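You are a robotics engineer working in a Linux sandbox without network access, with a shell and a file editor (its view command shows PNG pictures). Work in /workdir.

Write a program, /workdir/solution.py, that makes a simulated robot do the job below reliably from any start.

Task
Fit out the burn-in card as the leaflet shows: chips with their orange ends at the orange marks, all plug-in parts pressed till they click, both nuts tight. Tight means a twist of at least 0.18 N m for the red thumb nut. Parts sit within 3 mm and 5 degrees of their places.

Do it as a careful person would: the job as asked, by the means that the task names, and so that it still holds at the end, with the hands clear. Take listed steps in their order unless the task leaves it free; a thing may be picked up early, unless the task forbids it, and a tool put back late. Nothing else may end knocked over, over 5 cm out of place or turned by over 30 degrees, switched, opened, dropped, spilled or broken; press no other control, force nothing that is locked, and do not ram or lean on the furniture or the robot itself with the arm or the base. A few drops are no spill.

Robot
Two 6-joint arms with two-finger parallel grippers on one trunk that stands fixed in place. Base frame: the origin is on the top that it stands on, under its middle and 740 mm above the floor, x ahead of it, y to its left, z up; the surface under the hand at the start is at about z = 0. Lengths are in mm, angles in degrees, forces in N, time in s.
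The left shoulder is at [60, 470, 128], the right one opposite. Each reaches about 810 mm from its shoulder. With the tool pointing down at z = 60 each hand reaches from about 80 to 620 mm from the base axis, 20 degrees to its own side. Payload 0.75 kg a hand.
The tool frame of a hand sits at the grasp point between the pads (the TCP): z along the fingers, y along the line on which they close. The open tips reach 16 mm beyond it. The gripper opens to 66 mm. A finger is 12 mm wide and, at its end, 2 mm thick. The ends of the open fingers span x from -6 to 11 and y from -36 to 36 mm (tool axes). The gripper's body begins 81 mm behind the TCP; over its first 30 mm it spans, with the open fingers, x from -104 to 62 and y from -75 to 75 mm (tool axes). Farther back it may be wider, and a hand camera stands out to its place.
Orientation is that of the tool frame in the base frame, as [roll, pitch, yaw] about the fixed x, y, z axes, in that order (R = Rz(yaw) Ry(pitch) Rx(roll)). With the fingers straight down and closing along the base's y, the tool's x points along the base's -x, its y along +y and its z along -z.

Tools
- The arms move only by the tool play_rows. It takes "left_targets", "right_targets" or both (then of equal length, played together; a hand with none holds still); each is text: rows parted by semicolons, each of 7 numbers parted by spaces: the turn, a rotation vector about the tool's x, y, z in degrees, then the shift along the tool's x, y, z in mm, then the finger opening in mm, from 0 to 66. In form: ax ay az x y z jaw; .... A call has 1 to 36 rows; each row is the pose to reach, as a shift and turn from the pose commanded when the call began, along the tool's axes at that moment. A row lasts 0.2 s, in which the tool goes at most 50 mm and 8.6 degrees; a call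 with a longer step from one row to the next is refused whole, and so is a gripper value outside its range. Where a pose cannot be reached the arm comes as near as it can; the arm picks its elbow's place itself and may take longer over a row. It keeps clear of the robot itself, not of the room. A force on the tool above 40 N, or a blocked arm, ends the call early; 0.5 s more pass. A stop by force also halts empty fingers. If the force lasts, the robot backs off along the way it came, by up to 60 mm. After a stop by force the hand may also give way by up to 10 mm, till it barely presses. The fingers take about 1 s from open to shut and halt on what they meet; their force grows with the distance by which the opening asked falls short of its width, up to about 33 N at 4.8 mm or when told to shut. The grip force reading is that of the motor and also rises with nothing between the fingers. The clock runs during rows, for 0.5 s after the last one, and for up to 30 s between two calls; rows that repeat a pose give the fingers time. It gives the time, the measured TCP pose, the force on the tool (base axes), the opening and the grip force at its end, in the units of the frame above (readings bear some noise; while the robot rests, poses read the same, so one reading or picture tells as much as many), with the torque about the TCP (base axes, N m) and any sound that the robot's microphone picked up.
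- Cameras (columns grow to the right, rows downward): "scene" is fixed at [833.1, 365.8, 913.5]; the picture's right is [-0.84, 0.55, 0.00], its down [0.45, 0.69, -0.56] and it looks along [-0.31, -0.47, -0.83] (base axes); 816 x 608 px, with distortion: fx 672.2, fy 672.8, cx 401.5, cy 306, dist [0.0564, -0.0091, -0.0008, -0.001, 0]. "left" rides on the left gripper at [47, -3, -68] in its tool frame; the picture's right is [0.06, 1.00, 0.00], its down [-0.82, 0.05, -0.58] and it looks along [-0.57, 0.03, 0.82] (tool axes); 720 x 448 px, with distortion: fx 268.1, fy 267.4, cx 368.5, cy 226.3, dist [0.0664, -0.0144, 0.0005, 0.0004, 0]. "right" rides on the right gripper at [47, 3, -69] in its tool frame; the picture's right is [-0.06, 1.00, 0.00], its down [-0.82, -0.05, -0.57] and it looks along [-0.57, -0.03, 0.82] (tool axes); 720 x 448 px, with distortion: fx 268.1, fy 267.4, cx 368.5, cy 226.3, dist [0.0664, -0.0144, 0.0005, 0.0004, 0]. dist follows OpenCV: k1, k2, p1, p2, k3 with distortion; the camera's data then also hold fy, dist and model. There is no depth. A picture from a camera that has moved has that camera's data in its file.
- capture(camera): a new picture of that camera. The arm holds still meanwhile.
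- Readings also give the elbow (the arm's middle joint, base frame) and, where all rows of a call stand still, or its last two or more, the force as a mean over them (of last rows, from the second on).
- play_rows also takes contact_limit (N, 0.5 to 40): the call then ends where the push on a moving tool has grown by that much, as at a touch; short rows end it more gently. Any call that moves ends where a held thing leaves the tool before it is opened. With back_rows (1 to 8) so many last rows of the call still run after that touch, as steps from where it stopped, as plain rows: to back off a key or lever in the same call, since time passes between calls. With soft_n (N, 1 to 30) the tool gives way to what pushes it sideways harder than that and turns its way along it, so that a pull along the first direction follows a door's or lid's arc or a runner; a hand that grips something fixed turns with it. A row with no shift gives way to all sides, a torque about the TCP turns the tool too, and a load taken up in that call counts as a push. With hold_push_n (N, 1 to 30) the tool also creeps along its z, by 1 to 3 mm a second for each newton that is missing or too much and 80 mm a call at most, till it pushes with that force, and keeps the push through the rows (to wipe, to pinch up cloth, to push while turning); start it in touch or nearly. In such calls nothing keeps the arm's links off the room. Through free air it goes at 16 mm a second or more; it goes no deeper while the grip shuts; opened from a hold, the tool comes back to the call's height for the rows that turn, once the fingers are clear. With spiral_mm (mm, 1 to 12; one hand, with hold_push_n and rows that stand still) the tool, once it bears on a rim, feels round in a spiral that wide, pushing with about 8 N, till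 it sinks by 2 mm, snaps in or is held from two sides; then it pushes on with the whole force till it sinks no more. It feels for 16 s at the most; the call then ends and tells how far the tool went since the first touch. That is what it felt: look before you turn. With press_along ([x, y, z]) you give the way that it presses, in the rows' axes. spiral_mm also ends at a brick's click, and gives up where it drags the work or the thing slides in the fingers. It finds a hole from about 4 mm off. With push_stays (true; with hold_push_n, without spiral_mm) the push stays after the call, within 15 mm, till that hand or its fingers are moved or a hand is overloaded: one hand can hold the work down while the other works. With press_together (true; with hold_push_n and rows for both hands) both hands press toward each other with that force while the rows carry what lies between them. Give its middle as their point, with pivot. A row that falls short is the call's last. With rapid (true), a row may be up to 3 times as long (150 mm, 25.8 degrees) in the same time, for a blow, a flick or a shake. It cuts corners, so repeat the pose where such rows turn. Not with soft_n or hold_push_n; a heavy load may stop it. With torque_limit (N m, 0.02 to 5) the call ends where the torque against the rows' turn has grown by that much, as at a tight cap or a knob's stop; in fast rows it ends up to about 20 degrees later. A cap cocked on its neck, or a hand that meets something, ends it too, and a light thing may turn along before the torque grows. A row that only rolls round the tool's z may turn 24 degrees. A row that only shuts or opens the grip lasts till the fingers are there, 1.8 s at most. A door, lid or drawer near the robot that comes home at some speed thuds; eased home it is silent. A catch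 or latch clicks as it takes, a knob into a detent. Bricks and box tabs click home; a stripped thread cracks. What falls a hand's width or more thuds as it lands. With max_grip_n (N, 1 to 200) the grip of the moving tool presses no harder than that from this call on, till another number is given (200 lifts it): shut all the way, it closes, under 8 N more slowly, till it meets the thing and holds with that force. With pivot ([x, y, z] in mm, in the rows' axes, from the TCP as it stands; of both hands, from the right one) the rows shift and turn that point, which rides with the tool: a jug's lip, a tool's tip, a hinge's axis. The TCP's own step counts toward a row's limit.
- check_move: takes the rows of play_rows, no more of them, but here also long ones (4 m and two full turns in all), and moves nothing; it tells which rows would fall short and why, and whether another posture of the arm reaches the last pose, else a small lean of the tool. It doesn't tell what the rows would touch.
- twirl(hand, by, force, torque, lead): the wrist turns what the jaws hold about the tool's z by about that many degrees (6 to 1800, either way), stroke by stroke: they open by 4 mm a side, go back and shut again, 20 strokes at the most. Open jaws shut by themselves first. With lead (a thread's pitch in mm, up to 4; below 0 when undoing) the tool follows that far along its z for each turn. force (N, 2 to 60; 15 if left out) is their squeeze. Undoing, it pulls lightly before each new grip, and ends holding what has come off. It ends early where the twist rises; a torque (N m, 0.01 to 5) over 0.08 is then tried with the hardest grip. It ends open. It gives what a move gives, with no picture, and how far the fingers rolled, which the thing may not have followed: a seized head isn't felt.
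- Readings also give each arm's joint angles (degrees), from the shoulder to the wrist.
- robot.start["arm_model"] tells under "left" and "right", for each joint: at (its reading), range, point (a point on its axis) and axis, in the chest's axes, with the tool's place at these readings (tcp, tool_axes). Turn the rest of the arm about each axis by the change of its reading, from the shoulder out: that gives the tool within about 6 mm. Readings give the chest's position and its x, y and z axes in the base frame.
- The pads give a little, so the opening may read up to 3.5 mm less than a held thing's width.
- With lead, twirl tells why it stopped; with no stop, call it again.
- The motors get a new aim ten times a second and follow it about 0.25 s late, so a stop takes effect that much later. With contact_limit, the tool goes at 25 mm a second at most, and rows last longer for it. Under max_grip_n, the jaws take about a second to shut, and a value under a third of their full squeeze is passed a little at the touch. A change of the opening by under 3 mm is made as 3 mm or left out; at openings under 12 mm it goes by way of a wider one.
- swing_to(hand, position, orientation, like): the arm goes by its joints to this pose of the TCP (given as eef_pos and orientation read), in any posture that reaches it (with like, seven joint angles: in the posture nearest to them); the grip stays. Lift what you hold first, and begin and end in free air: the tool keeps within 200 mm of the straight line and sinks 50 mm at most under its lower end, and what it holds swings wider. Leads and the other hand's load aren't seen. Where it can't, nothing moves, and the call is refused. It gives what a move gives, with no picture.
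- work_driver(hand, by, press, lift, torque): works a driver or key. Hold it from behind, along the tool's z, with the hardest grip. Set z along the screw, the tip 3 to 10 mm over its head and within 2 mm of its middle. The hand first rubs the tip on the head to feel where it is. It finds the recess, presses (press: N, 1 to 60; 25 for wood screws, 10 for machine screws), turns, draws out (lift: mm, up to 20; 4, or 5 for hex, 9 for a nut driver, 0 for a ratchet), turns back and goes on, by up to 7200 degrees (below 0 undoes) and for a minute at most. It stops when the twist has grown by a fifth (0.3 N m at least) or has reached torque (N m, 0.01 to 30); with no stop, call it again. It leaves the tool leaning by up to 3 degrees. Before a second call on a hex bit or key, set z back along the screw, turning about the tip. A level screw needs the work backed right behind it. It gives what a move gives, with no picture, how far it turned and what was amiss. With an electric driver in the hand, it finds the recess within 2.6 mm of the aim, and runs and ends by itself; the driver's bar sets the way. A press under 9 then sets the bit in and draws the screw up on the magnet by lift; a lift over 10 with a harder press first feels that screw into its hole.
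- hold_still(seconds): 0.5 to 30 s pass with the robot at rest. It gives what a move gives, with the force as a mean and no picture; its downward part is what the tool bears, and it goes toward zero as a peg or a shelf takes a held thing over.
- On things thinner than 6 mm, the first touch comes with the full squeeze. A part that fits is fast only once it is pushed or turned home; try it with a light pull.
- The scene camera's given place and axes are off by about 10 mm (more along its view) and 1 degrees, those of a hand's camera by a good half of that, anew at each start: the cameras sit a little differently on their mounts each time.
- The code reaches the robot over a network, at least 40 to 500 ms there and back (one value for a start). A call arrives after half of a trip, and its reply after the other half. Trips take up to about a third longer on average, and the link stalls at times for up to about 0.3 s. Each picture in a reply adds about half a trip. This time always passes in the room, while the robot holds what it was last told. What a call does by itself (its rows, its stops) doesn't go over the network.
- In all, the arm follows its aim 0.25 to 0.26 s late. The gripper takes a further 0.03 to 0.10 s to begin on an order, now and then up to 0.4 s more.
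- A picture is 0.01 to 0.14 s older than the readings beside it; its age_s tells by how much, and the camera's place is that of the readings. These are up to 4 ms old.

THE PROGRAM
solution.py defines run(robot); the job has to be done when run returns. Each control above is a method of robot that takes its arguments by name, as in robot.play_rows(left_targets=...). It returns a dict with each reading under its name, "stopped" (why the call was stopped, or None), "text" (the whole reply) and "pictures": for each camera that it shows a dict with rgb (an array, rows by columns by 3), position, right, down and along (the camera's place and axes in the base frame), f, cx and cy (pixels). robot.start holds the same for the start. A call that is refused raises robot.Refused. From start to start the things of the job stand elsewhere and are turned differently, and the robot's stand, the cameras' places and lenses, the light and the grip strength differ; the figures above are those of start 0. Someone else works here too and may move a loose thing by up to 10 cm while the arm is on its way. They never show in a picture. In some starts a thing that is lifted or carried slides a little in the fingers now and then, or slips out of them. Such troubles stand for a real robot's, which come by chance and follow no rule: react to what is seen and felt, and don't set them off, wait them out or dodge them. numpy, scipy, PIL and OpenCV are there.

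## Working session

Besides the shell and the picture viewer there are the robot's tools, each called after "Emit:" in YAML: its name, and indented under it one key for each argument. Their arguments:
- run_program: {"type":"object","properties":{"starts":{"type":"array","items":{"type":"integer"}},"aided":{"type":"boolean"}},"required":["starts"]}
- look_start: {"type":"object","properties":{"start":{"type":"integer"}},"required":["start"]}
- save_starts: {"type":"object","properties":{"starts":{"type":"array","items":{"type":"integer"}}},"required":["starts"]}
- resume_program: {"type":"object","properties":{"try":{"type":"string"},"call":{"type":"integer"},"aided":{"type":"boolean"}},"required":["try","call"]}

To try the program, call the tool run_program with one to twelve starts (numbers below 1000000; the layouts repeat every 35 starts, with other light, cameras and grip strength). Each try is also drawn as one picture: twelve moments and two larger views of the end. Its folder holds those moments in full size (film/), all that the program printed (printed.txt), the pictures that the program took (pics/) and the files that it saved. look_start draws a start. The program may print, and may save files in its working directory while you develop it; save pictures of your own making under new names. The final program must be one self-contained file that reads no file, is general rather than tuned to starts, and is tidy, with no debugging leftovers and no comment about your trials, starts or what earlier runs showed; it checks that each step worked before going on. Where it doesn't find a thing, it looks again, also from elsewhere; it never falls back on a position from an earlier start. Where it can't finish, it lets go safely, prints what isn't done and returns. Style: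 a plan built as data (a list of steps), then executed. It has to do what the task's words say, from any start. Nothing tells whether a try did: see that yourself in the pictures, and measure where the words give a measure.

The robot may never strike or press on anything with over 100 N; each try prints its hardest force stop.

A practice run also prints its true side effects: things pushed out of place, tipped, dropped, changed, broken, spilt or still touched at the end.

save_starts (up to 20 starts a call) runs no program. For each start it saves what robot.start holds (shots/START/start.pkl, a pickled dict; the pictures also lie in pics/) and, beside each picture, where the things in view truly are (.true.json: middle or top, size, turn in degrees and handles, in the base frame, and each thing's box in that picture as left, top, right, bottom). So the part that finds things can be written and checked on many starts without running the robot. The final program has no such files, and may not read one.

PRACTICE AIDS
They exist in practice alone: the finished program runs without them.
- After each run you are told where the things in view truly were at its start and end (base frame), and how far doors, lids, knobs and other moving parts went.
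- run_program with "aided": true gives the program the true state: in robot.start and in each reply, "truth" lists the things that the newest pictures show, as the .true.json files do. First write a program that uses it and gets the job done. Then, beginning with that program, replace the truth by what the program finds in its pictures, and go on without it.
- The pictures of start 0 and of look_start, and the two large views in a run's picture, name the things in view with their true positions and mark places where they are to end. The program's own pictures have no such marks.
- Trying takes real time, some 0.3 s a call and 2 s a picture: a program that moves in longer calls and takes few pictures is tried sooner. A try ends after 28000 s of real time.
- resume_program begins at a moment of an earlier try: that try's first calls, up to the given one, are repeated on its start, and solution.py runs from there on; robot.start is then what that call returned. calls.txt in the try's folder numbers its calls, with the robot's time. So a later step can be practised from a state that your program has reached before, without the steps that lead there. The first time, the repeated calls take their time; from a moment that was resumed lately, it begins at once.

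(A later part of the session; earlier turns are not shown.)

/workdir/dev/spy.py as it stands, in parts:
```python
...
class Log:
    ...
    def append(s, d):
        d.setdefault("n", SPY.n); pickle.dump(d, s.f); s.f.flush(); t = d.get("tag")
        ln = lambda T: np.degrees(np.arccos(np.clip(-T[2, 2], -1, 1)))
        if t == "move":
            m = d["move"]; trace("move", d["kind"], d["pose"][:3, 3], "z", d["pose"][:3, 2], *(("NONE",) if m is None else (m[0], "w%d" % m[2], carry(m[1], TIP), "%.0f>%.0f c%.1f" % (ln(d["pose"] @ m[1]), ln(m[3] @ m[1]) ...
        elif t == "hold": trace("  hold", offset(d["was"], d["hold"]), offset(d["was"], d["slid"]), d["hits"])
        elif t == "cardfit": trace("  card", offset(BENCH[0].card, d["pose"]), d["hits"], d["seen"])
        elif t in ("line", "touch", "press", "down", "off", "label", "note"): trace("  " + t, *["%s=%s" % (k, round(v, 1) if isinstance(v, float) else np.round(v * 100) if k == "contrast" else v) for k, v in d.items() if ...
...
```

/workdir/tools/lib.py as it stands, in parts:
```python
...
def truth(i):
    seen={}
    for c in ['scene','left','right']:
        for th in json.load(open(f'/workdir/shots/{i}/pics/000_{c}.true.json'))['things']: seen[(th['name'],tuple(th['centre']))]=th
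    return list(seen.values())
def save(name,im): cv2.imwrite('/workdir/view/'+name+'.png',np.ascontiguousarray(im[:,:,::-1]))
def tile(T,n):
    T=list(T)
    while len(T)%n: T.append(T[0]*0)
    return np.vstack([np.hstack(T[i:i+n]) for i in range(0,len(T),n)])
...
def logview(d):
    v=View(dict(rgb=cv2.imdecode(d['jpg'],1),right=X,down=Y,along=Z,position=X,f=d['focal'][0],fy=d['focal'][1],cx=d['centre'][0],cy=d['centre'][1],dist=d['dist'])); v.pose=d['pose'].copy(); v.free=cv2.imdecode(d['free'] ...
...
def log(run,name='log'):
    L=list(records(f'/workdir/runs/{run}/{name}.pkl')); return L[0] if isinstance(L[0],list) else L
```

```bash
cd /workdir && sed -n '145,470p' runs/012_start19/trace.txt | cut -c1-150 | grep -v "TEXT play_rows \['stopped\|STOP\|label\|  card" | sed 's/  */ /g' | head -230
```

```text
326 513s == heat sink at the top of U1
330 517s move heat sink [ 477.7 -243. 22.7] z [-0. -0.1 1. ] right w44 [-0. 0. 0.] 5>0 c0.1 final
342 538s hold [-0.7 0.2 -0. 0.1 0.1 0. ] [-0.7 0.2 -0.1 0.2 0. -0. ] [(57, 68), (58, 68)]
342 538s line error=[ 1.1 0.9 -20.6 0.4 0.5 0.2]
344 539s hold [-0.5 0.2 -0. 0. 0.6 -0.1] [-0.5 0.2 -0. 0.1 0.6 -0. ] [(58, 68), (59, 68)]
344 539s line error=[ 2.3 0.2 0.3 0.5 -0.2 -0.1]
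350 548s touch left=-5.0 rim=0 error=[ 0.2 -0. -5. -0.7 0.4 0.1]
354 552s off error=None
354 552s MISHAP the heat sink does not sit right
354 552s == recover
355 555s == heat sink at the top of U1
359 559s MISHAP a part is not where it was
359 559s == recover
372 584s == heat sink at the top of U1
375 592s move heat sink [ 419.1 -402.3 22. ] z [ 0. -0. 1.] right w44 [0. 0. 0.] 0>0 c0.1 final
385 608s hold [ 0.8 0.2 -0.3 -0.1 0.5 -0.2] [ 0.8 0.2 -0.3 -0.1 0.5 -0.2] [(57, 68), (58, 68)]
385 608s line error=[ 2.6 -0.5 -18.7 0.7 -0.1 0.1]
387 610s hold [ 0.8 0.3 -0.6 -0.2 2.2 -0.1] [ 0.9 0.3 -0.6 -0.3 2.3 -0.1] [(52, 68), (55, 68)]
387 610s line error=[ 0.2 -4.3 -18.1 0. 0.7 -0.4]
389 612s hold [ 1.1 0.3 -0.9 -0.3 2.4 0.4] [ 1. 0.2 -1.1 -0.6 4.7 0.1] [(42, 68), (59, 68)]
389 612s line error=[ -0.2 -5.2 -18.1 1.1 0.8 -0.2]
391 614s hold [ 0.3 0.1 -0.8 -0.4 1.7 0.6] [ 0.2 0. -0.9 -0.6 3.4 0.3] [(39, 68), (52, 68)]
391 614s line error=[ -0.4 -6. -18.2 1.7 0.6 0.1]
393 616s MISHAP the heat sink does not line up with its place
393 616s == recover
397 620s hold [ 0. -0. -0.1 -0.1 1.8 0.2] [ 0. -0. -0.2 -0.1 2. 0.2] [(54, 68), (54, 68)]
399 624s hold [ 0.3 -0.1 0.5 0.7 0.1 -0.2] [ 0.8 -0.1 3.7 0.9 0.1 -0.5] [(24, 68), (60, 68)]
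402 628s down error=[ 1.1 0.6 -2.1 0.1 0. -0.1] left=1.9
414 649s == heat sink at the top of U1
417 656s move heat sink [ 389.4 -292. 22. ] z [-0. -0. 1.] right w44 [0. 0. 0.] 0>0 c0.1 final
431 676s hold [-0.3 0.2 -0. -0. 0. 0. ] [-0.3 0.2 -0. 0. 0. 0. ] [(55, 68), (55, 68)]
431 676s line error=[ 1.8 0.4 -18.2 0.3 0.2 0.1]
433 678s hold [-0.2 0.3 -0.5 -0.7 1.4 0.2] [-0.2 0.3 -0.5 -0.7 1.6 0.1] [(58, 68), (61, 68)]
433 678s line error=[ -1.6 -5. -18.4 0. 0.2 0.3]
435 680s hold [ 0. 0.3 -0.9 -0.9 2. 0.7] [ 0.1 0.2 -1.2 -1.1 4.1 0.4] [(40, 68), (51, 68)]
435 680s line error=[ -2.3 -6.1 -17.8 -1.3 1.2 0.5]
437 682s hold [ 0.7 0.4 -1.5 -0.9 1.5 0.6] [ 0.1 0.2 -1.6 -1.3 6.4 0.6] [(28, 68), (58, 68)]
437 682s line error=[ -2.5 -6.8 -18.1 2.3 1. 0.1]
439 684s MISHAP the heat sink does not line up with its place
439 684s == recover
443 688s hold [-0.1 -0. -0. -0.4 0.1 -0.1] [-0.1 -0. -0. -0.4 0.1 -0.1] [(55, 68), (54, 68)]
445 691s hold [-0. 0. 0. -0.5 0. -0.1] [-0.1 0. 0. -0.5 0. -0.1] [(55, 68), (56, 68)]
448 695s down error=[ 1. 1. -2.2 0.2 -0.3 0.3] left=1.8
461 718s == heat sink at the top of U2
464 726s move heat sink [ 389.8 -292.4 22. ] z [-0. 0. 1.] right w44 [0. 0. 0.] 0>0 c0.1 final
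479 748s hold [-0.4 0.2 -0.2 0.2 -0.4 -0.1] [-0.4 0.2 -0.2 0.1 -0.5 -0.1] [(55, 68), (56, 68)]
479 748s line error=[ 3.6 -3.2 -13.9 0.3 -0.4 -0.1]
481 749s hold [-0.4 0.2 -0.2 0.2 -0.5 -0. ] [-0.4 0.2 -0.2 0.2 -0.6 -0. ] [(61, 68), (61, 68)]
481 749s line error=[ 0.4 -1.4 -0.7 -0.2 -0. -0. ]
487 758s touch left=-5.0 rim=0 error=[ 0.4 -0.1 -5. -0.1 0.1 -0.1]
491 762s off error=[-1.6 -1.8 0.3 -0.5 0.3 -0.5]
491 762s MISHAP the heat sink does not sit right
491 762s == recover
502 784s == heat sink at the top of U2
506 789s move heat sink [373.6 -89.1 45.5] z [ 0. -0.1 1. ] right w36 [0. 0. 0.] 5>0 c0.1 final
518 812s MISHAP the fingers met something beside the heat sink
518 812s == recover
529 834s == heat sink at the top of U2
533 840s move heat sink [373.2 -88.7 44.9] z [ 0. -0. 1.] right w36 [0. 0. 0.] 0>0 c0.1 final
546 863s hold [ 0.1 -0. 0.5 -0.4 0.7 0.2] [-0. -0.1 0.1 -0.1 3.3 0.7] [(33, 66), (37, 66)]
546 863s line error=[ 1.6 3.5 -15.6 0.3 -1. 0.3]
548 865s hold [ 0. 0.1 0.5 -0.2 0. 0.3] [ 2.4 -0.7 -6.3 -0.4 3.7 -0.4] [(26, 66), (35, 66)]
548 865s line error=[ 2.4 4.3 -2.7 0.8 -3.2 -0.4]
551 868s hold [-0.5 0.3 0.6 -0.2 -0.6 0.2] [-12.5 -0.7 3.7 0.1 24.8 0.2] [(31, 66), (36, 66)]
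551 868s line error=[ 0.2 -1.4 0.5 -0.1 0.3 0.2]
557 876s touch left=1.1 rim=0 error=[-0.5 0.2 1.1 -0.2 -0.4 -0.4]
561 881s off error=[ 0.2 0. -0. 0.1 0.8 -0.5]
561 881s == heat sink at the top of U3
565 887s move heat sink [ 347.6 -519.7 20.1] z [ 0. -0.2 1. ] right w44 [-0. 0. -3.] 14>0 c0.3 final
578 907s hold [-0.3 0.2 -0.8 -1.6 -0.8 -0.2] [-0.3 0.2 -0.8 -1.6 -0.9 -0.2] [(60, 68), (62, 68)]
578 907s line error=[ 2.8 -0.9 -19.8 -0.7 -1.8 -0.4]
580 909s hold [-0.4 0.2 -0.9 -1.6 -0.8 -0.2] [-0.4 0.2 -0.9 -1.6 -0.9 -0.2] [(54, 68), (54, 68)]
580 909s line error=[-0.2 1.9 -2.5 0.1 -0.3 -0.3]
585 917s touch left=-2.8 rim=0 error=[-0.4 -0.5 -2.8 -0.2 0.2 0.3]
589 922s off error=None
589 922s MISHAP the heat sink does not sit right
589 922s == recover
599 942s == heat sink at the top of U3
601 944s move heat sink [370.5 -39.9 47.6] z [0. 0. 1.] right w44 [ 0. 3. -3.] 0>0 c0.3 final
614 967s hold [ 0.2 0.3 -0.9 0.3 -0.4 -0.3] [ 0.2 0.3 -0.9 0.3 -0.4 -0.3] [(56, 68), (59, 68)]
614 967s line error=[ 0.6 1.9 -17. -0.3 0. -0.2]
616 968s hold [ 0.2 0.3 -1. 0.2 -0.2 -0.1] [ 0.2 0.3 -1. 0.2 -0.2 -0.1] [(46, 68), (47, 68)]
616 968s line error=[-0.3 0.8 5. 0.5 -0.2 0.3]
619 972s hold [ 0.2 0.2 -0.9 0.3 -0.4 -0.1] [ 0.2 0.2 -1. 0.4 -0.4 -0.1] [(59, 68), (61, 68)]
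619 972s line error=[-0.5 -0.9 -1. -0.4 0.1 0.1]
620 974s touch left=-4.5 rim=0 error=[-1. -0.4 -4.5 -0.5 0.3 -0. ]
624 978s off error=None
624 978s MISHAP the heat sink does not sit right
624 978s == recover
634 999s == heat sink at the top of U3
636 1002s move heat sink [372.4 -39.7 45.6] z [-0. 0. 1.] right w44 [-0. -3. -3.] 0>0 c0.3 final
647 1022s hold [ 1.2 0.3 -1.5 0.7 -1.3 0. ] [ 1.2 0.3 -1.6 0.7 -1.4 0. ] [(54, 68), (57, 68)]
647 1022s line error=[ 0.1 3.5 -20.2 -1.2 0.5 0.2]
649 1024s hold [ 1.3 0.4 -1.6 0.5 -1.2 0.1] [ 1.3 0.4 -1.6 0.6 -1.3 0.1] [(53, 68), (53, 68)]
649 1024s line error=[-1.9 0.5 -0.2 -0.2 0.1 0.4]
654 1031s touch left=-3.8 rim=0 error=[-0.5 -0.4 -3.8 -0.5 0.5 -0.4]
658 1035s off error=[-1.4 -1.1 -0.8 0.3 0.3 -0.3]
658 1035s == heat sink at the top of U4
662 1042s move heat sink [ 609.4 -492.3 21.3] z [ 0.3 -0.1 0.9] right w44 [ 0. 3. -3.] 36>30 c1.0 final
677 1069s hold [ 0.1 0.2 0.1 0.3 0. -0.1] [ 0.1 0.3 0. 0.2 0. -0.1] [(36, 40), (37, 40)]
677 1069s line error=[ 2.8 3.1 -16.7 0.8 -0.1 0. ]
679 1071s hold [ 0.1 0.2 0.1 0.1 -0. -0.2] [ 0. 0.2 0. 0.1 -0.2 -0.2] [(39, 40), (39, 40)]
679 1071s line error=[2.4 1.3 2.1 0.6 0. 0. ]
682 1074s hold [ 0.1 0.2 0. 0.2 0.1 -0.1] [ 0.1 0.2 -0. 0.2 -0.2 -0.1] [(39, 40), (39, 40)]
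682 1074s line error=[ 2.1 -0.9 2.4 -0. -0.6 -0.2]
685 1077s hold [ 0.1 0.3 -0. 0.1 0.2 -0.1] [ 0.1 0.3 -0. 0. 0.3 -0.2] [(32, 40), (34, 40)]
685 1077s line error=[-0.2 -0.2 2. -0.1 0.1 0.1]
688 1080s MISHAP the heat sink does not line up with its place
688 1080s == recover
692 1084s hold [-0. 0.2 0.2 -0. 0. -0.2] [ 0.2 0.3 0.2 -0.2 1.1 -0.2] [(36, 40), (37, 40)]
694 1088s hold [ 0. 0.3 0.3 0.3 0.6 -0.1] [ 0.4 0.2 0.5 0.3 3. -0. ] [(35, 40), (35, 40)]
696 1092s down error=[-1.5 0.9 -1.9 0. 0.9 0.2] left=2.2
708 1112s == heat sink at the top of U4
711 1119s move heat sink [ 387.6 -291.3 22. ] z [-0. -0. 1.] right w44 [0. 3. 2.] 15>15 c0.3 final
722 1136s hold [-0.2 0.2 -0.1 -0. 0.2 -0.1] [-1.9 0.1 6.5 -0.4 1.4 -0.2] [(38, 58), (44, 58)]
722 1136s line error=[ 2.8 -2.4 -22.6 -0.7 0.3 -0.2]
724 1137s hold [-0.3 0.2 -0.3 -0. -0.3 -0.3] [-1.8 0.1 6.6 -0.2 2.9 -0.4] [(37, 58), (39, 58)]
724 1137s line error=[ 0.7 2. 3.3 0.6 -0.2 -0.4]
727 1140s hold [-0.2 0.3 -0.1 -0. 0.5 -0.2] [-1.9 0.2 6.4 -0.1 1.2 -0.4] [(39, 58), (44, 58)]
727 1140s line error=[ 0.3 0.1 -5.3 -0.8 0.2 0. ]
730 1143s hold [-0.2 0.3 -0.2 -0.1 -0.3 -0.3] [-0.3 0.2 -0.3 0. -0.5 -0.3] [(40, 58), (41, 58)]
730 1143s line error=[ 0.2 1.8 5.6 1.4 -0.2 -0.2]
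733 1147s MISHAP the heat sink does not line up with its place
733 1147s == recover
737 1151s hold [-0.1 0.2 0. -0.2 1.1 0.1] [-1.9 0.1 6.6 -0.2 1.4 -0.1] [(36, 58), (48, 58)]
739 1157s hold [-0.1 -0. -0.3 -0.1 -0.6 0.2] [-0. 0. -0.3 -0.3 -1. 0.2] [(49, 58), (48, 58)]
742 1162s down error=[-0.1 1.8 -4. -0.3 0.4 0.3] left=0.0
755 1185s == heat sink at the top of U4
758 1194s move heat sink [ 390.5 -288.6 22. ] z [-0. -0. 1.] right w44 [0. 3. 2.] 15>15 c0.3 final
771 1217s hold [-0.2 0.2 0. 0.1 -0.1 -0. ] [-0.2 0.2 -0. 0.1 -0.1 -0. ] [(39, 58), (41, 58)]
771 1217s line error=[ 2.8 1.9 -16.5 0.6 0.1 -0. ]
773 1219s hold [-0.2 0.2 -0. 0.2 0.2 -0.2] [-0.2 0.2 0. 0.2 0.3 -0.1] [(38, 58), (40, 58)]
773 1219s line error=[-0.1 1.2 7. 0.2 -0.3 0.1]
776 1222s hold [-0.2 0.2 0.1 0.2 0.2 -0.1] [-0.2 0.2 0.1 0.2 0.3 -0.1] [(45, 58), (46, 58)]
776 1222s line error=[ 0.5 0.1 -2.7 0.2 0.3 -0. ]
782 1231s touch left=-2.5 rim=0 error=[-2.6 -1.9 -2.5 -1.2 0.6 0.3]
786 1235s off error=[-2.4 -0.7 -0.1 -0.8 0.1 -0.4]
786 1235s MISHAP the heat sink does not sit right
786 1235s == recover
797 1257s == heat sink at the top of U4
801 1263s move heat sink [368.9 10.2 46.3] z [-0.1 0. 1. ] left w44 [-0. 0. 0.] 5>0 c0.1 final
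810 1274s hold [-0.5 0.2 -0.2 -0.8 0.5 -0.2] [-0.5 0.2 -0.2 -0.8 0.5 -0.2] [(61, 68), (60, 68)]
810 1274s line error=[ -4.1 -3.8 -18.2 -0.5 0.7 -0.4]
812 1276s hold [-0.5 0.3 -0.2 -0.9 0.4 -0.3] [-0.5 0.3 -0.2 -0.9 0.5 -0.3] [(64, 68), (64, 68)]
812 1276s line error=[-0.5 -0.8 0.1 0.3 0.3 -0. ]
818 1285s touch left=-1.6 rim=0 error=[ 0.4 0.1 -1.6 0.2 -0.3 -0.2]
822 1289s off error=[ 1. -0.9 -0.6 0.2 0. 0.2]
822 1289s == clamp bar at the studs
826 1295s move clamp bar [327.5 244.9 18.7] z [-0. -0. 1.] left w20 [ 0. 0. -3.] 15>15 c0.6 final
835 1312s hold [ 0.2 0.2 -0.8 0. -0. -0.1] [ 3.2 0.2 0.1 0. -0.1 -0.1] [(37, 42), (39, 40)]
835 1312s line error=[ 0.5 -3. -13.4 -0.6 -0.1 0.2]
837 1314s hold [ 0.2 0.2 -0.8 0. 0. -0.1] [ 0.2 0.2 -0.9 0. 0. -0.1] [(41, 42), (41, 42)]
837 1314s line error=[-0.5 -1. 2.8 -0.5 -0.2 -0.2]
840 1317s hold [ 0.2 0.2 -0.8 0. 0. -0.1] [ 0.3 0.2 -0.9 0. 0.1 -0.1] [(38, 42), (39, 42)]
840 1317s line error=[-0.8 0.3 -3.3 0. -0. -0.1]
843 1320s hold [ 0.2 0.2 -0.9 0. 0. -0.1] [ 0.3 0.2 -1. 0. 0.1 -0.1] [(39, 42), (39, 42)]
843 1320s line error=[-0.4 -0.3 0.2 -0.1 0.1 0.1]
849 1326s hold [ 0.3 0.2 -0.9 0. -0.1 -0.1] [ 0.3 0.2 -1. 0. -0.2 -0.1] [(41, 42), (41, 42)]
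849 1326s touch left=3.5 rim=26.5 tilt=0.1 error=[ 1.9 -0.9 24. -0.1 -0.3 0.3]
851 1328s hold [ 0.2 0.2 -0.7 0. -0.2 -0.1] [ 9. 0.1 1.4 0.1 0.5 -0.1] [(40, 42), (43, 45)]
851 1328s line error=[ 0.1 -0.6 -9.2 -0.3 -0.1 0. ]
853 1330s hold [ 0.2 0.2 -0.8 0. -0.1 -0.1] [ 0.2 0.2 -0.9 0.1 -0.1 -0.1] [(42, 42), (40, 42)]
853 1330s line error=[ 0.3 -0.4 -3.9 0. 0.2 0. ]
856 1332s hold [ 0.2 0.2 -0.8 0. -0.2 -0.1] [ 3.1 0.2 -0.4 0.1 -0. -0.1] [(38, 42), (39, 40)]
856 1332s line error=[-0.9 -0.6 0.5 -0. -0.3 0.1]
864 1342s hold [ 0.2 0.2 -0.8 0. -0.1 -0.2] [ 0.3 0.2 -0.9 0.1 -0.1 -0.2] [(40, 42), (41, 42)]
864 1342s touch left=2.4 rim=26.5 tilt=0.5 error=[ 0.5 1.4 22.9 0.5 0.6 -0.1]
865 1344s touch left=0 rim=26.5 error=[-0.5 0.7 -5.3 0.3 0.3 0. ]
869 1349s off error=None
869 1349s MISHAP the clamp bar does not sit right
869 1349s == recover
874 1359s == clamp bar at the studs
878 1367s move clamp bar [373.8 -64.2 64.2] z [ 0. -0. 1.] right w20 [-60. 0. -6.] 15>15 c2.6 final
891 1391s hold [ 0.2 0.4 -0.8 0.1 -0.9 -0.1] [ 1.4 0.1 -4.2 -0. -3.3 0.1] [(31, 43), (32, 41)]
891 1391s line error=[ 1.7 0.4 -9.2 -0.2 -0.3 0.2]
893 1392s hold [ 0.2 0.4 -0.7 0.1 -0.9 -0. ] [ 0.5 0.4 -1.6 0.1 -1.6 -0.1] [(37, 43), (39, 42)]
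893 1392s line error=[-1.5 -1.6 0.2 -0.3 0.4 -0. ]
901 1402s hold [ 0.2 0.4 -0.8 0.1 -0.9 -0.1] [ 0.3 0.4 -1.1 0. -1.3 -0.1] [(36, 43), (38, 43)]
901 1402s touch left=1.8 rim=26.5 tilt=-0.7 error=[-0.4 -0.7 22.1 -0.8 0.4 -0.1]
902 1404s touch left=0 rim=26.5 error=[ 0.6 0.7 5.2 0.5 -0.5 -0.1]
904 1407s hold [ 0. 0.4 -0.1 0.1 -0.4 -0.1] [-11. 0.4 -3.9 0.1 -0.9 -0.1] [(33, 43), (35, 47)]
904 1407s line error=[ 0.1 -1.3 -12. 0.2 0. 0.3]
906 1408s hold [ 0.1 0.4 -0.2 0.1 -0.2 -0.1] [ 0.6 0.3 -1.9 0. -1.5 -0. ] [(32, 43), (37, 42)]
906 1408s line error=[ 0.1 -1.7 -0.6 -0.3 0.1 -0.2]
914 1418s hold [ 0.2 0.3 -0.7 0.1 -0.6 -0.1] [ 0.3 0.4 -1.1 0. -0.9 -0.1] [(41, 43), (41, 43)]
914 1418s touch left=-2.7 rim=26.5 tilt=-0.7 error=[-0.7 -0.8 17.6 -1.1 1. -0.1]
915 1420s touch left=0 rim=26.5 error=[ 0.5 0.8 0.3 0.2 -0. -0.1]
919 1424s off error=[ 0.5 -0.4 -1.3 0.7 0. -0.2]
919 1424s == thumb nut at S1
922 1432s move thumb nut [435.3 212.7 14. ] z [-0. 0. 1.] left w29 [0. 2.8 0. ] 35>35 c10.5 final
924 1437s MISHAP a part is not where it was
924 1437s == recover
931 1451s == thumb nut at S1
933 1454s move thumb nut [435. 213.3 14. ] z [0. 0. 1.] left w29 [0. 2.8 0. ] 35>35 c10.5 final
947 1475s hold [-1.8 0.1 0.4 -0. -0. 0.1] [-2. 0.1 0.6 -0. -0.1 0.1] [(39, 52), (39, 52)]
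947 1475s line error=[ 2. 1. -13.3 -0.8 -0. 0.3]
949 1476s hold [-1.8 0.1 0.3 0. 0. 0. ] [-1.9 0.1 0.5 -0. -0.1 0. ] [(40, 52), (39, 52)]
949 1476s line error=[ 1.1 -2.1 2.1 -0.2 -0.9 -0.1]
952 1480s hold [-1.8 0. 0.3 -0. 0. 0. ] [-1.9 0. 0.5 -0. -0.1 0. ] [(38, 52), (39, 52)]
952 1480s line error=[-0.6 -2.2 2.4 -0.5 -0.1 -0.2]
955 1482s hold [-1.8 0.1 0.3 0. -0. 0. ] [-2. 0.1 0.5 -0. -0.1 0. ] [(39, 52), (38, 52)]
955 1482s line error=[ 1.9 -0.8 2.4 -0.4 -0.2 0.2]
958 1485s MISHAP the thumb nut does not line up with its place
958 1485s == recover
962 1490s hold [-1.8 0.1 0.3 -0.1 -0.2 0.1] [-1.9 0.1 0.4 -0.1 -0.3 0. ] [(41, 52), (41, 52)]
964 1493s hold [-1.7 0. 0.1 0. -0.2 -0.1] [-1.8 0. 0.2 0. -0.4 -0.1] [(44, 52), (42, 52)]
967 1498s down error=[ 2.1 -0.1 2.2 0. -0.1 1. ] left=6.2
974 1511s == thumb nut at S1
976 1514s move thumb nut [428.7 143.3 14. ] z [0. 0. 1.] left w29 [0. 2.8 0. ] 35>35 c10.5 final
989 1533s MISHAP the fingers met something beside the thumb nut
989 1533s == recover
992 1539s == thumb nut at S1
994 1543s move thumb nut [428.8 142.5 14. ] z [-0. 0. 1.] left w29 [0. 2.8 0. ] 35>35 c10.5 final
1005 1562s hold [-1.7 0. 0.8 0. 0.1 0. ] [-2. 0.1 1.2 0. -0.1 0.1] [(41, 52), (43, 52)]
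1005 1562s line error=[ 2.7 1.3 -17.2 -1. -0.3 0.5]
1007 1564s hold [-1.8 0. 0.9 0. 0.1 0. ] [-2.1 0.1 1.3 -0.1 -0.1 0.1] [(41, 52), (41, 52)]
1007 1564s line error=[-1.4 -2.4 -0.3 -0.1 -0.4 -0.3]
1013 1573s nut touch 2.0025295516859813 [ 0.7 -0.3 2. -0.2 0.8 0.1] [-64.7 46.9 44.8 5.2 53.7 -5.6]
1013 1573s == S1_on
1014 1594s TEXT twirl ['fingers rolled: 82.0', 'strokes: 2', 'stopped: the grip shut on nothing']
1014 1594s twirled [ 15.9 6.3 -2.3 32.4 -52.1 -90.9] 0.0
1017 1596s off error=None
1017 1596s nut None
1017 1596s == thumb nut at S2
1021 1602s move thumb nut [440.8 363.6 14. ] z [0. 0. 1.] left w29 [-2.9 1.7 -3. ] 0>0 c0.5 final
1033 1622s hold [ 0.2 0.1 -0.4 0.2 -0.5 -0. ] [ 0.2 0.1 -0.4 0.3 -0.6 0. ] [(42, 47), (42, 47)]
1033 1622s line error=[ -2. -1.4 -17.9 0.1 -0.4 0.1]
1035 1624s hold [ 0.1 0.1 -0.4 0.2 -0.6 -0.1] [ 0.1 0.1 -0.3 0.1 -0.9 -0.2] [(44, 47), (44, 46)]
1035 1624s line error=[-1.4 -1. 0.4 0.2 0.4 -0.2]
1037 1627s nut touch -2.3483990453952686 [-0.9 -1.1 -2.3 0. 0.4 0.3] [-51.7 28.1 72.3 3.6 80.1 38.1]
```

```bash
cd /workdir && cat > tools/tr.py <<'E'
from lib import *
L=log(sys.argv[1]); a,b=int(sys.argv[2]),int(sys.argv[3]); pat=sys.argv[4]
last=None
for d in L:
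    if a<=d['n']<=b and d.get('truth'):
        t=[x for x in d['truth'] if pat in x['name']] if isinstance(d['truth'],list) else d['truth']
        s=str([(x['name'],x.get('centre'),x.get('size'),x.get('turn')) for x in t]) if isinstance(t,list) else str(t)[:600]
        if s!=last: print(d['n'],s)
        last=s
E
cd tools && python3 tr.py 012_start19 0 6 "" | cut -c1-1500; python3 tr.py 012_start19 990 1060 nut | cut -c1-400; cat ../dev/e2.py | head -30
```

```text
5 [('burn-in card', [425.0, -20.0, 46.0], [270.0, 190.0, 92.0], None), ('heat sink', [338.0, -475.0, 21.0], [36.0, 44.0, 28.0], None), ('heat sink', [600.0, -452.0, 21.0], [36.0, 44.0, 28.0], None), ('heat sink', [410.0, -360.0, 22.0], [36.0, 44.0, 28.0], None), ('heat sink', [472.0, -201.0, 24.0], [36.0, 44.0, 28.0], None), ('clamp bar', [330.0, 290.0, 21.0], [262.0, 20.0, 10.0], None), ('chip carrier', [498.0, -359.0, 16.0], [26.0, 34.0, 15.0], None), ('chip carrier', [557.0, -354.0, 16.0], [26.0, 34.0, 15.0], None), ('chip carrier', [439.0, -437.0, 16.0], [26.0, 34.0, 15.0], None), ('chip carrier', [560.0, -254.0, 16.0], [26.0, 34.0, 15.0], None), ('yellow load module', [264.0, -335.0, 9.0], [18.0, 28.0, 28.0], None), ('red load module', [359.0, -378.0, 17.0], [18.0, 28.0, 28.0], None), ('white load module', [351.0, -305.0, 17.0], [18.0, 28.0, 28.0], None), ('blue load module', [198.0, -294.0, 9.0], [18.0, 28.0, 28.0], None), ('orange fuse holder', [603.0, 469.0, 7.0], [24.0, 13.0, 26.0], None), ('orange fuse holder', [381.0, 219.0, 15.0], [24.0, 13.0, 26.0], None)]
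992 []
994 [('red thumb nut', [429.0, 186.0, 16.0], [30.0, 30.0, 16.0], None)]
996 []
1005 [('red thumb nut', [366.0, -137.0, 121.0], [30.0, 30.0, 16.0], None)]
1007 [('red thumb nut', [370.0, -134.0, 102.0], [30.0, 30.0, 16.0], None)]
1015 [('red thumb nut', [370.0, -138.0, 87.0], [30.0, 30.0, 16.0], None)]
1058 []
def run(robot):
    robot = Spy(robot); np.set_printoptions(precision=2)
    b = Bench(robot); b.clear_view(); arm = b.arms["right"]
    T = shift(430, -330, 200) @ turn(2, 30) @ DOWN
    arm.travel(arm.model.joints(T), Space([]))
    def watch(tag, n=4):
        out = [arm.aim - arm.q]; t = [robot.t]
        for k in range(n):
            arm.read(robot.hold_still(seconds=.5)); out.append(arm.aim - arm.q); t.append(robot.t)
        print(tag, "dt %.2f" % (t[1] - t[0]), *[out[k] for k in (0, 1, 2, n)])
    watch("travel")
    for step in (3, 1, .3, .3, -.3, -.6, -.6, -.6, -.3, -1, -3, .3, .6, .6, .6, .3):
        arm.play(np.linspace(arm.aim, arm.aim + step * np.array([.5, 1, 1, 1, -1, 1]), 3)[1:]); watch("%4.1f" % step, 3)
    b.use(None)
```

```bash
cd /workdir/tools && cat > vw.py <<'E'
from lib import *
# vw.py RUN n1,n2,... [cols] [x0 y0 x1 y1 scale]
L={d['n']:d for d in log(sys.argv[1]) if d.get('tag') in('view','scene')}
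ns=[int(n) for n in sys.argv[2].split(',')]; cols=int(sys.argv[3]) if len(sys.argv)>3 else 2
T=[]
for n in ns:
    k=min(L,key=lambda k:abs(k-n)); im=logview(L[k]).rgb
    if len(sys.argv)>4:
        x0,y0,x1,y1=map(int,sys.argv[4:8]); im=cv2.resize(im[y0:y1,x0:x1],None,fx=float(sys.argv[8]),fy=float(sys.argv[8]),interpolation=cv2.INTER_CUBIC)
    else: im=cv2.resize(im,(720,448))
    im=im.copy(); cv2.putText(im,str(k),(5,20),0,.6,(255,255,0),2); T.append(im)
save('a',tile(T,cols))
E
python3 vw.py 012_start19 1007,1015,1021,1035,1039,1041 2
```

```text
(no output)
```

View /workdir/view/a.png

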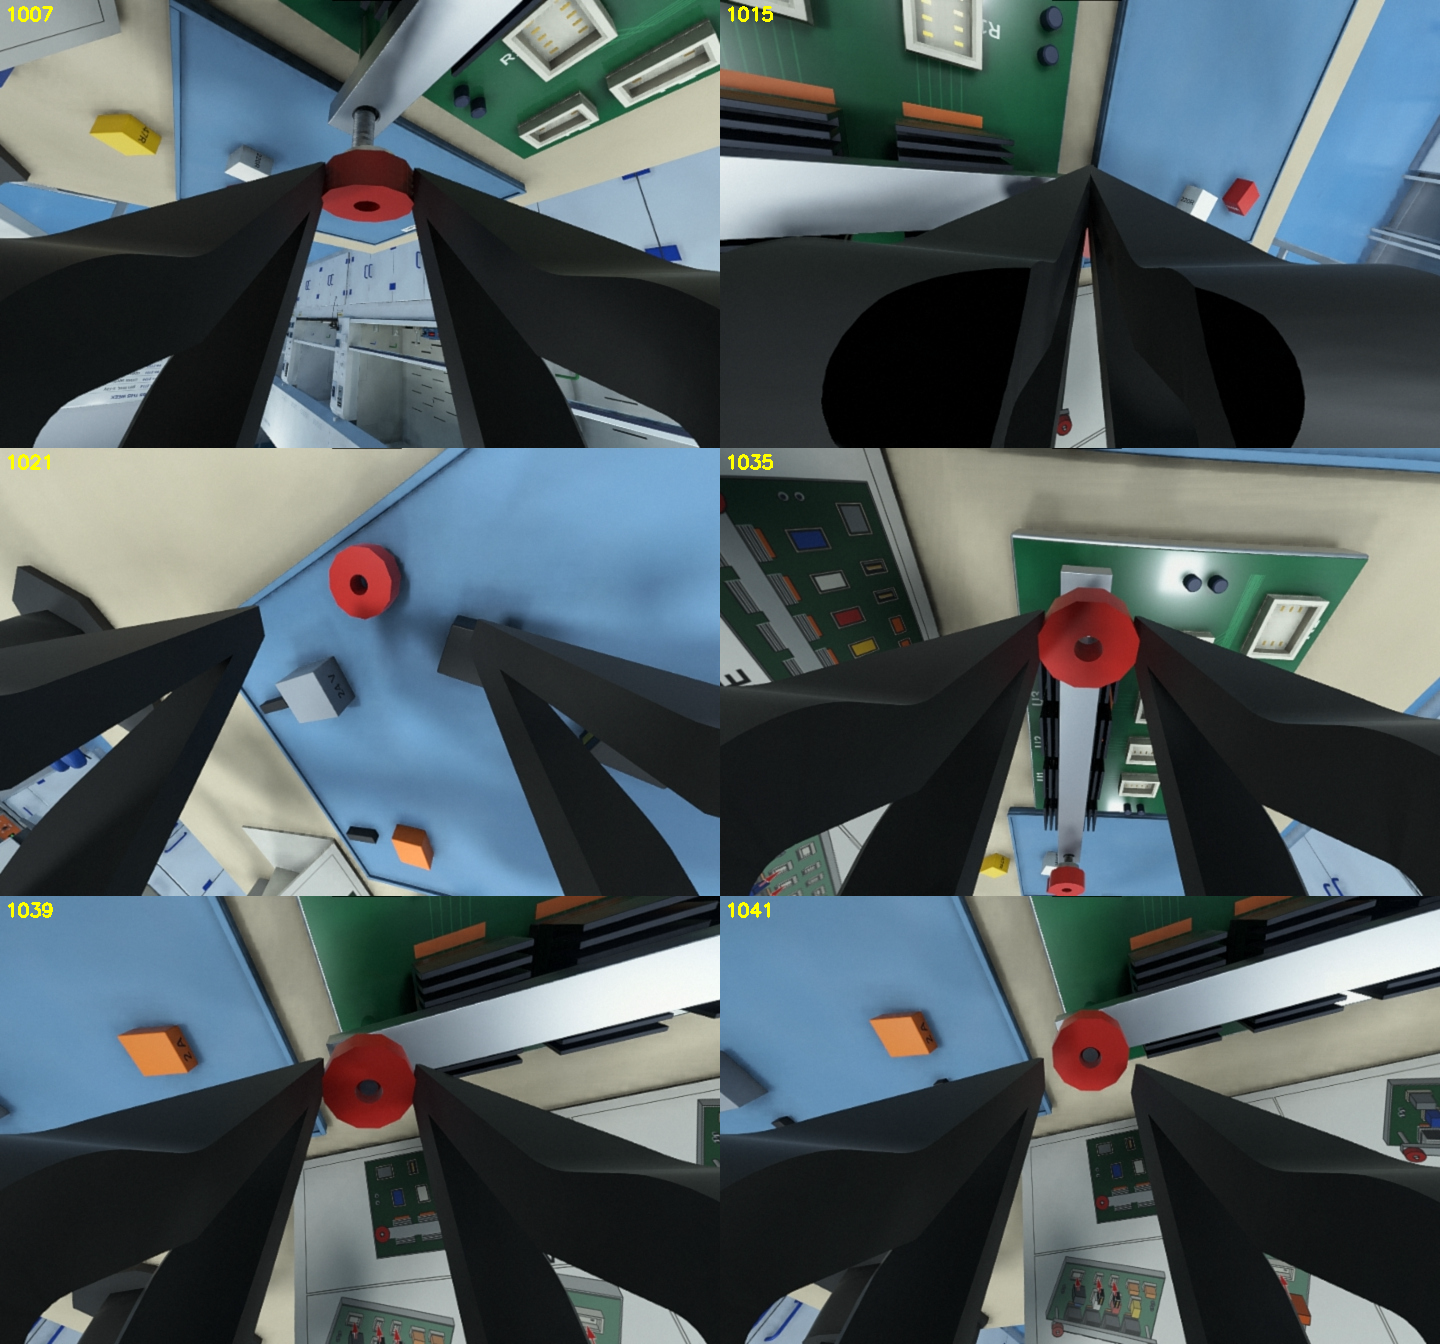

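```bash
cd /workdir/tools && cat > /tmp/z.py <<'E'
import sys; sys.path.insert(0,'/workdir/tools')
from lib import *
L={d['n']:d for d in log('012_start19') if d.get('tag') in('view','scene')}
def crop(n,x,y,w=120,s=4): 
    k=min(L,key=lambda k:abs(k-n)); return cv2.resize(logview(L[k]).rgb[y:y+w,x:x+w],None,fx=s,fy=s,interpolation=cv2.INTER_CUBIC)
save('a',tile([crop(1007,310,95),crop(1005,310,95),crop(1035,290,328),crop(1007,490,0),crop(1015,165,0),crop(1035,510,120)],3))
E
python3 /tmp/z.py; python3 - <<'E'
import sys; sys.path.insert(0,'/workdir/tools')
from lib import *
import collections
c=collections.Counter()
for i in range(35):
    for t in truth(i):
        if 'nut' in t['name']: c[(t['centre'][2],tuple(t['size']),str({k:v for k,v in t.items() if k not in('name','centre','size','box')})[:80])]+=1
print(c)
E
tail -25 /workdir/runs/012_start19/printed.txt | cut -c1-200
```

```text
Counter()
491  of U2 the heat sink does not sit right
518  of U2 the fingers met something beside the heat sink
589  of U3 the heat sink does not sit right
624  of U3 the heat sink does not sit right
688  of U4 the heat sink does not line up with its place
733  of U4 the heat sink does not line up with its place
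786  of U4 the heat sink does not sit right
869  studs the clamp bar does not sit right
924 S1 a part is not where it was
958 S1 the thumb nut does not line up with its place
989 S1 the fingers met something beside the thumb nut
1061 R1 something lies where the yellow load module was to be set down
1157 R2 the right arm was stopped: stopped in row 4 (right hand): the force on
1240 R2 the right arm was stopped: stopped in row 5 (right hand): the force on
1307 R2 the right arm was stopped: stopped in row 4 (right hand): the force on
1345 R2 the right arm was stopped: stopped in row 2 (right hand): the force on
1411 R3 the white load module does not line up with its place
1453 R3 the right arm was stopped: stopped in row 4 (right hand): the force on
1497 R3 the right arm was stopped: stopped in row 3 (right hand): the force on
1515 R3 the left arm did not get where it was sent
1599 R4 the right arm was stopped: stopped in row 4 (right hand): the force on
1640 R4 the blue load module does not line up with its place
1763 R4 the blue load module does not click into R4
1805 R4 the blue load module does not line up with its place
FAILED ['the top of U1', 'R2', 'R3', 'R4'] calls 1806 sim 2823 real 3697 cpu 118
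```

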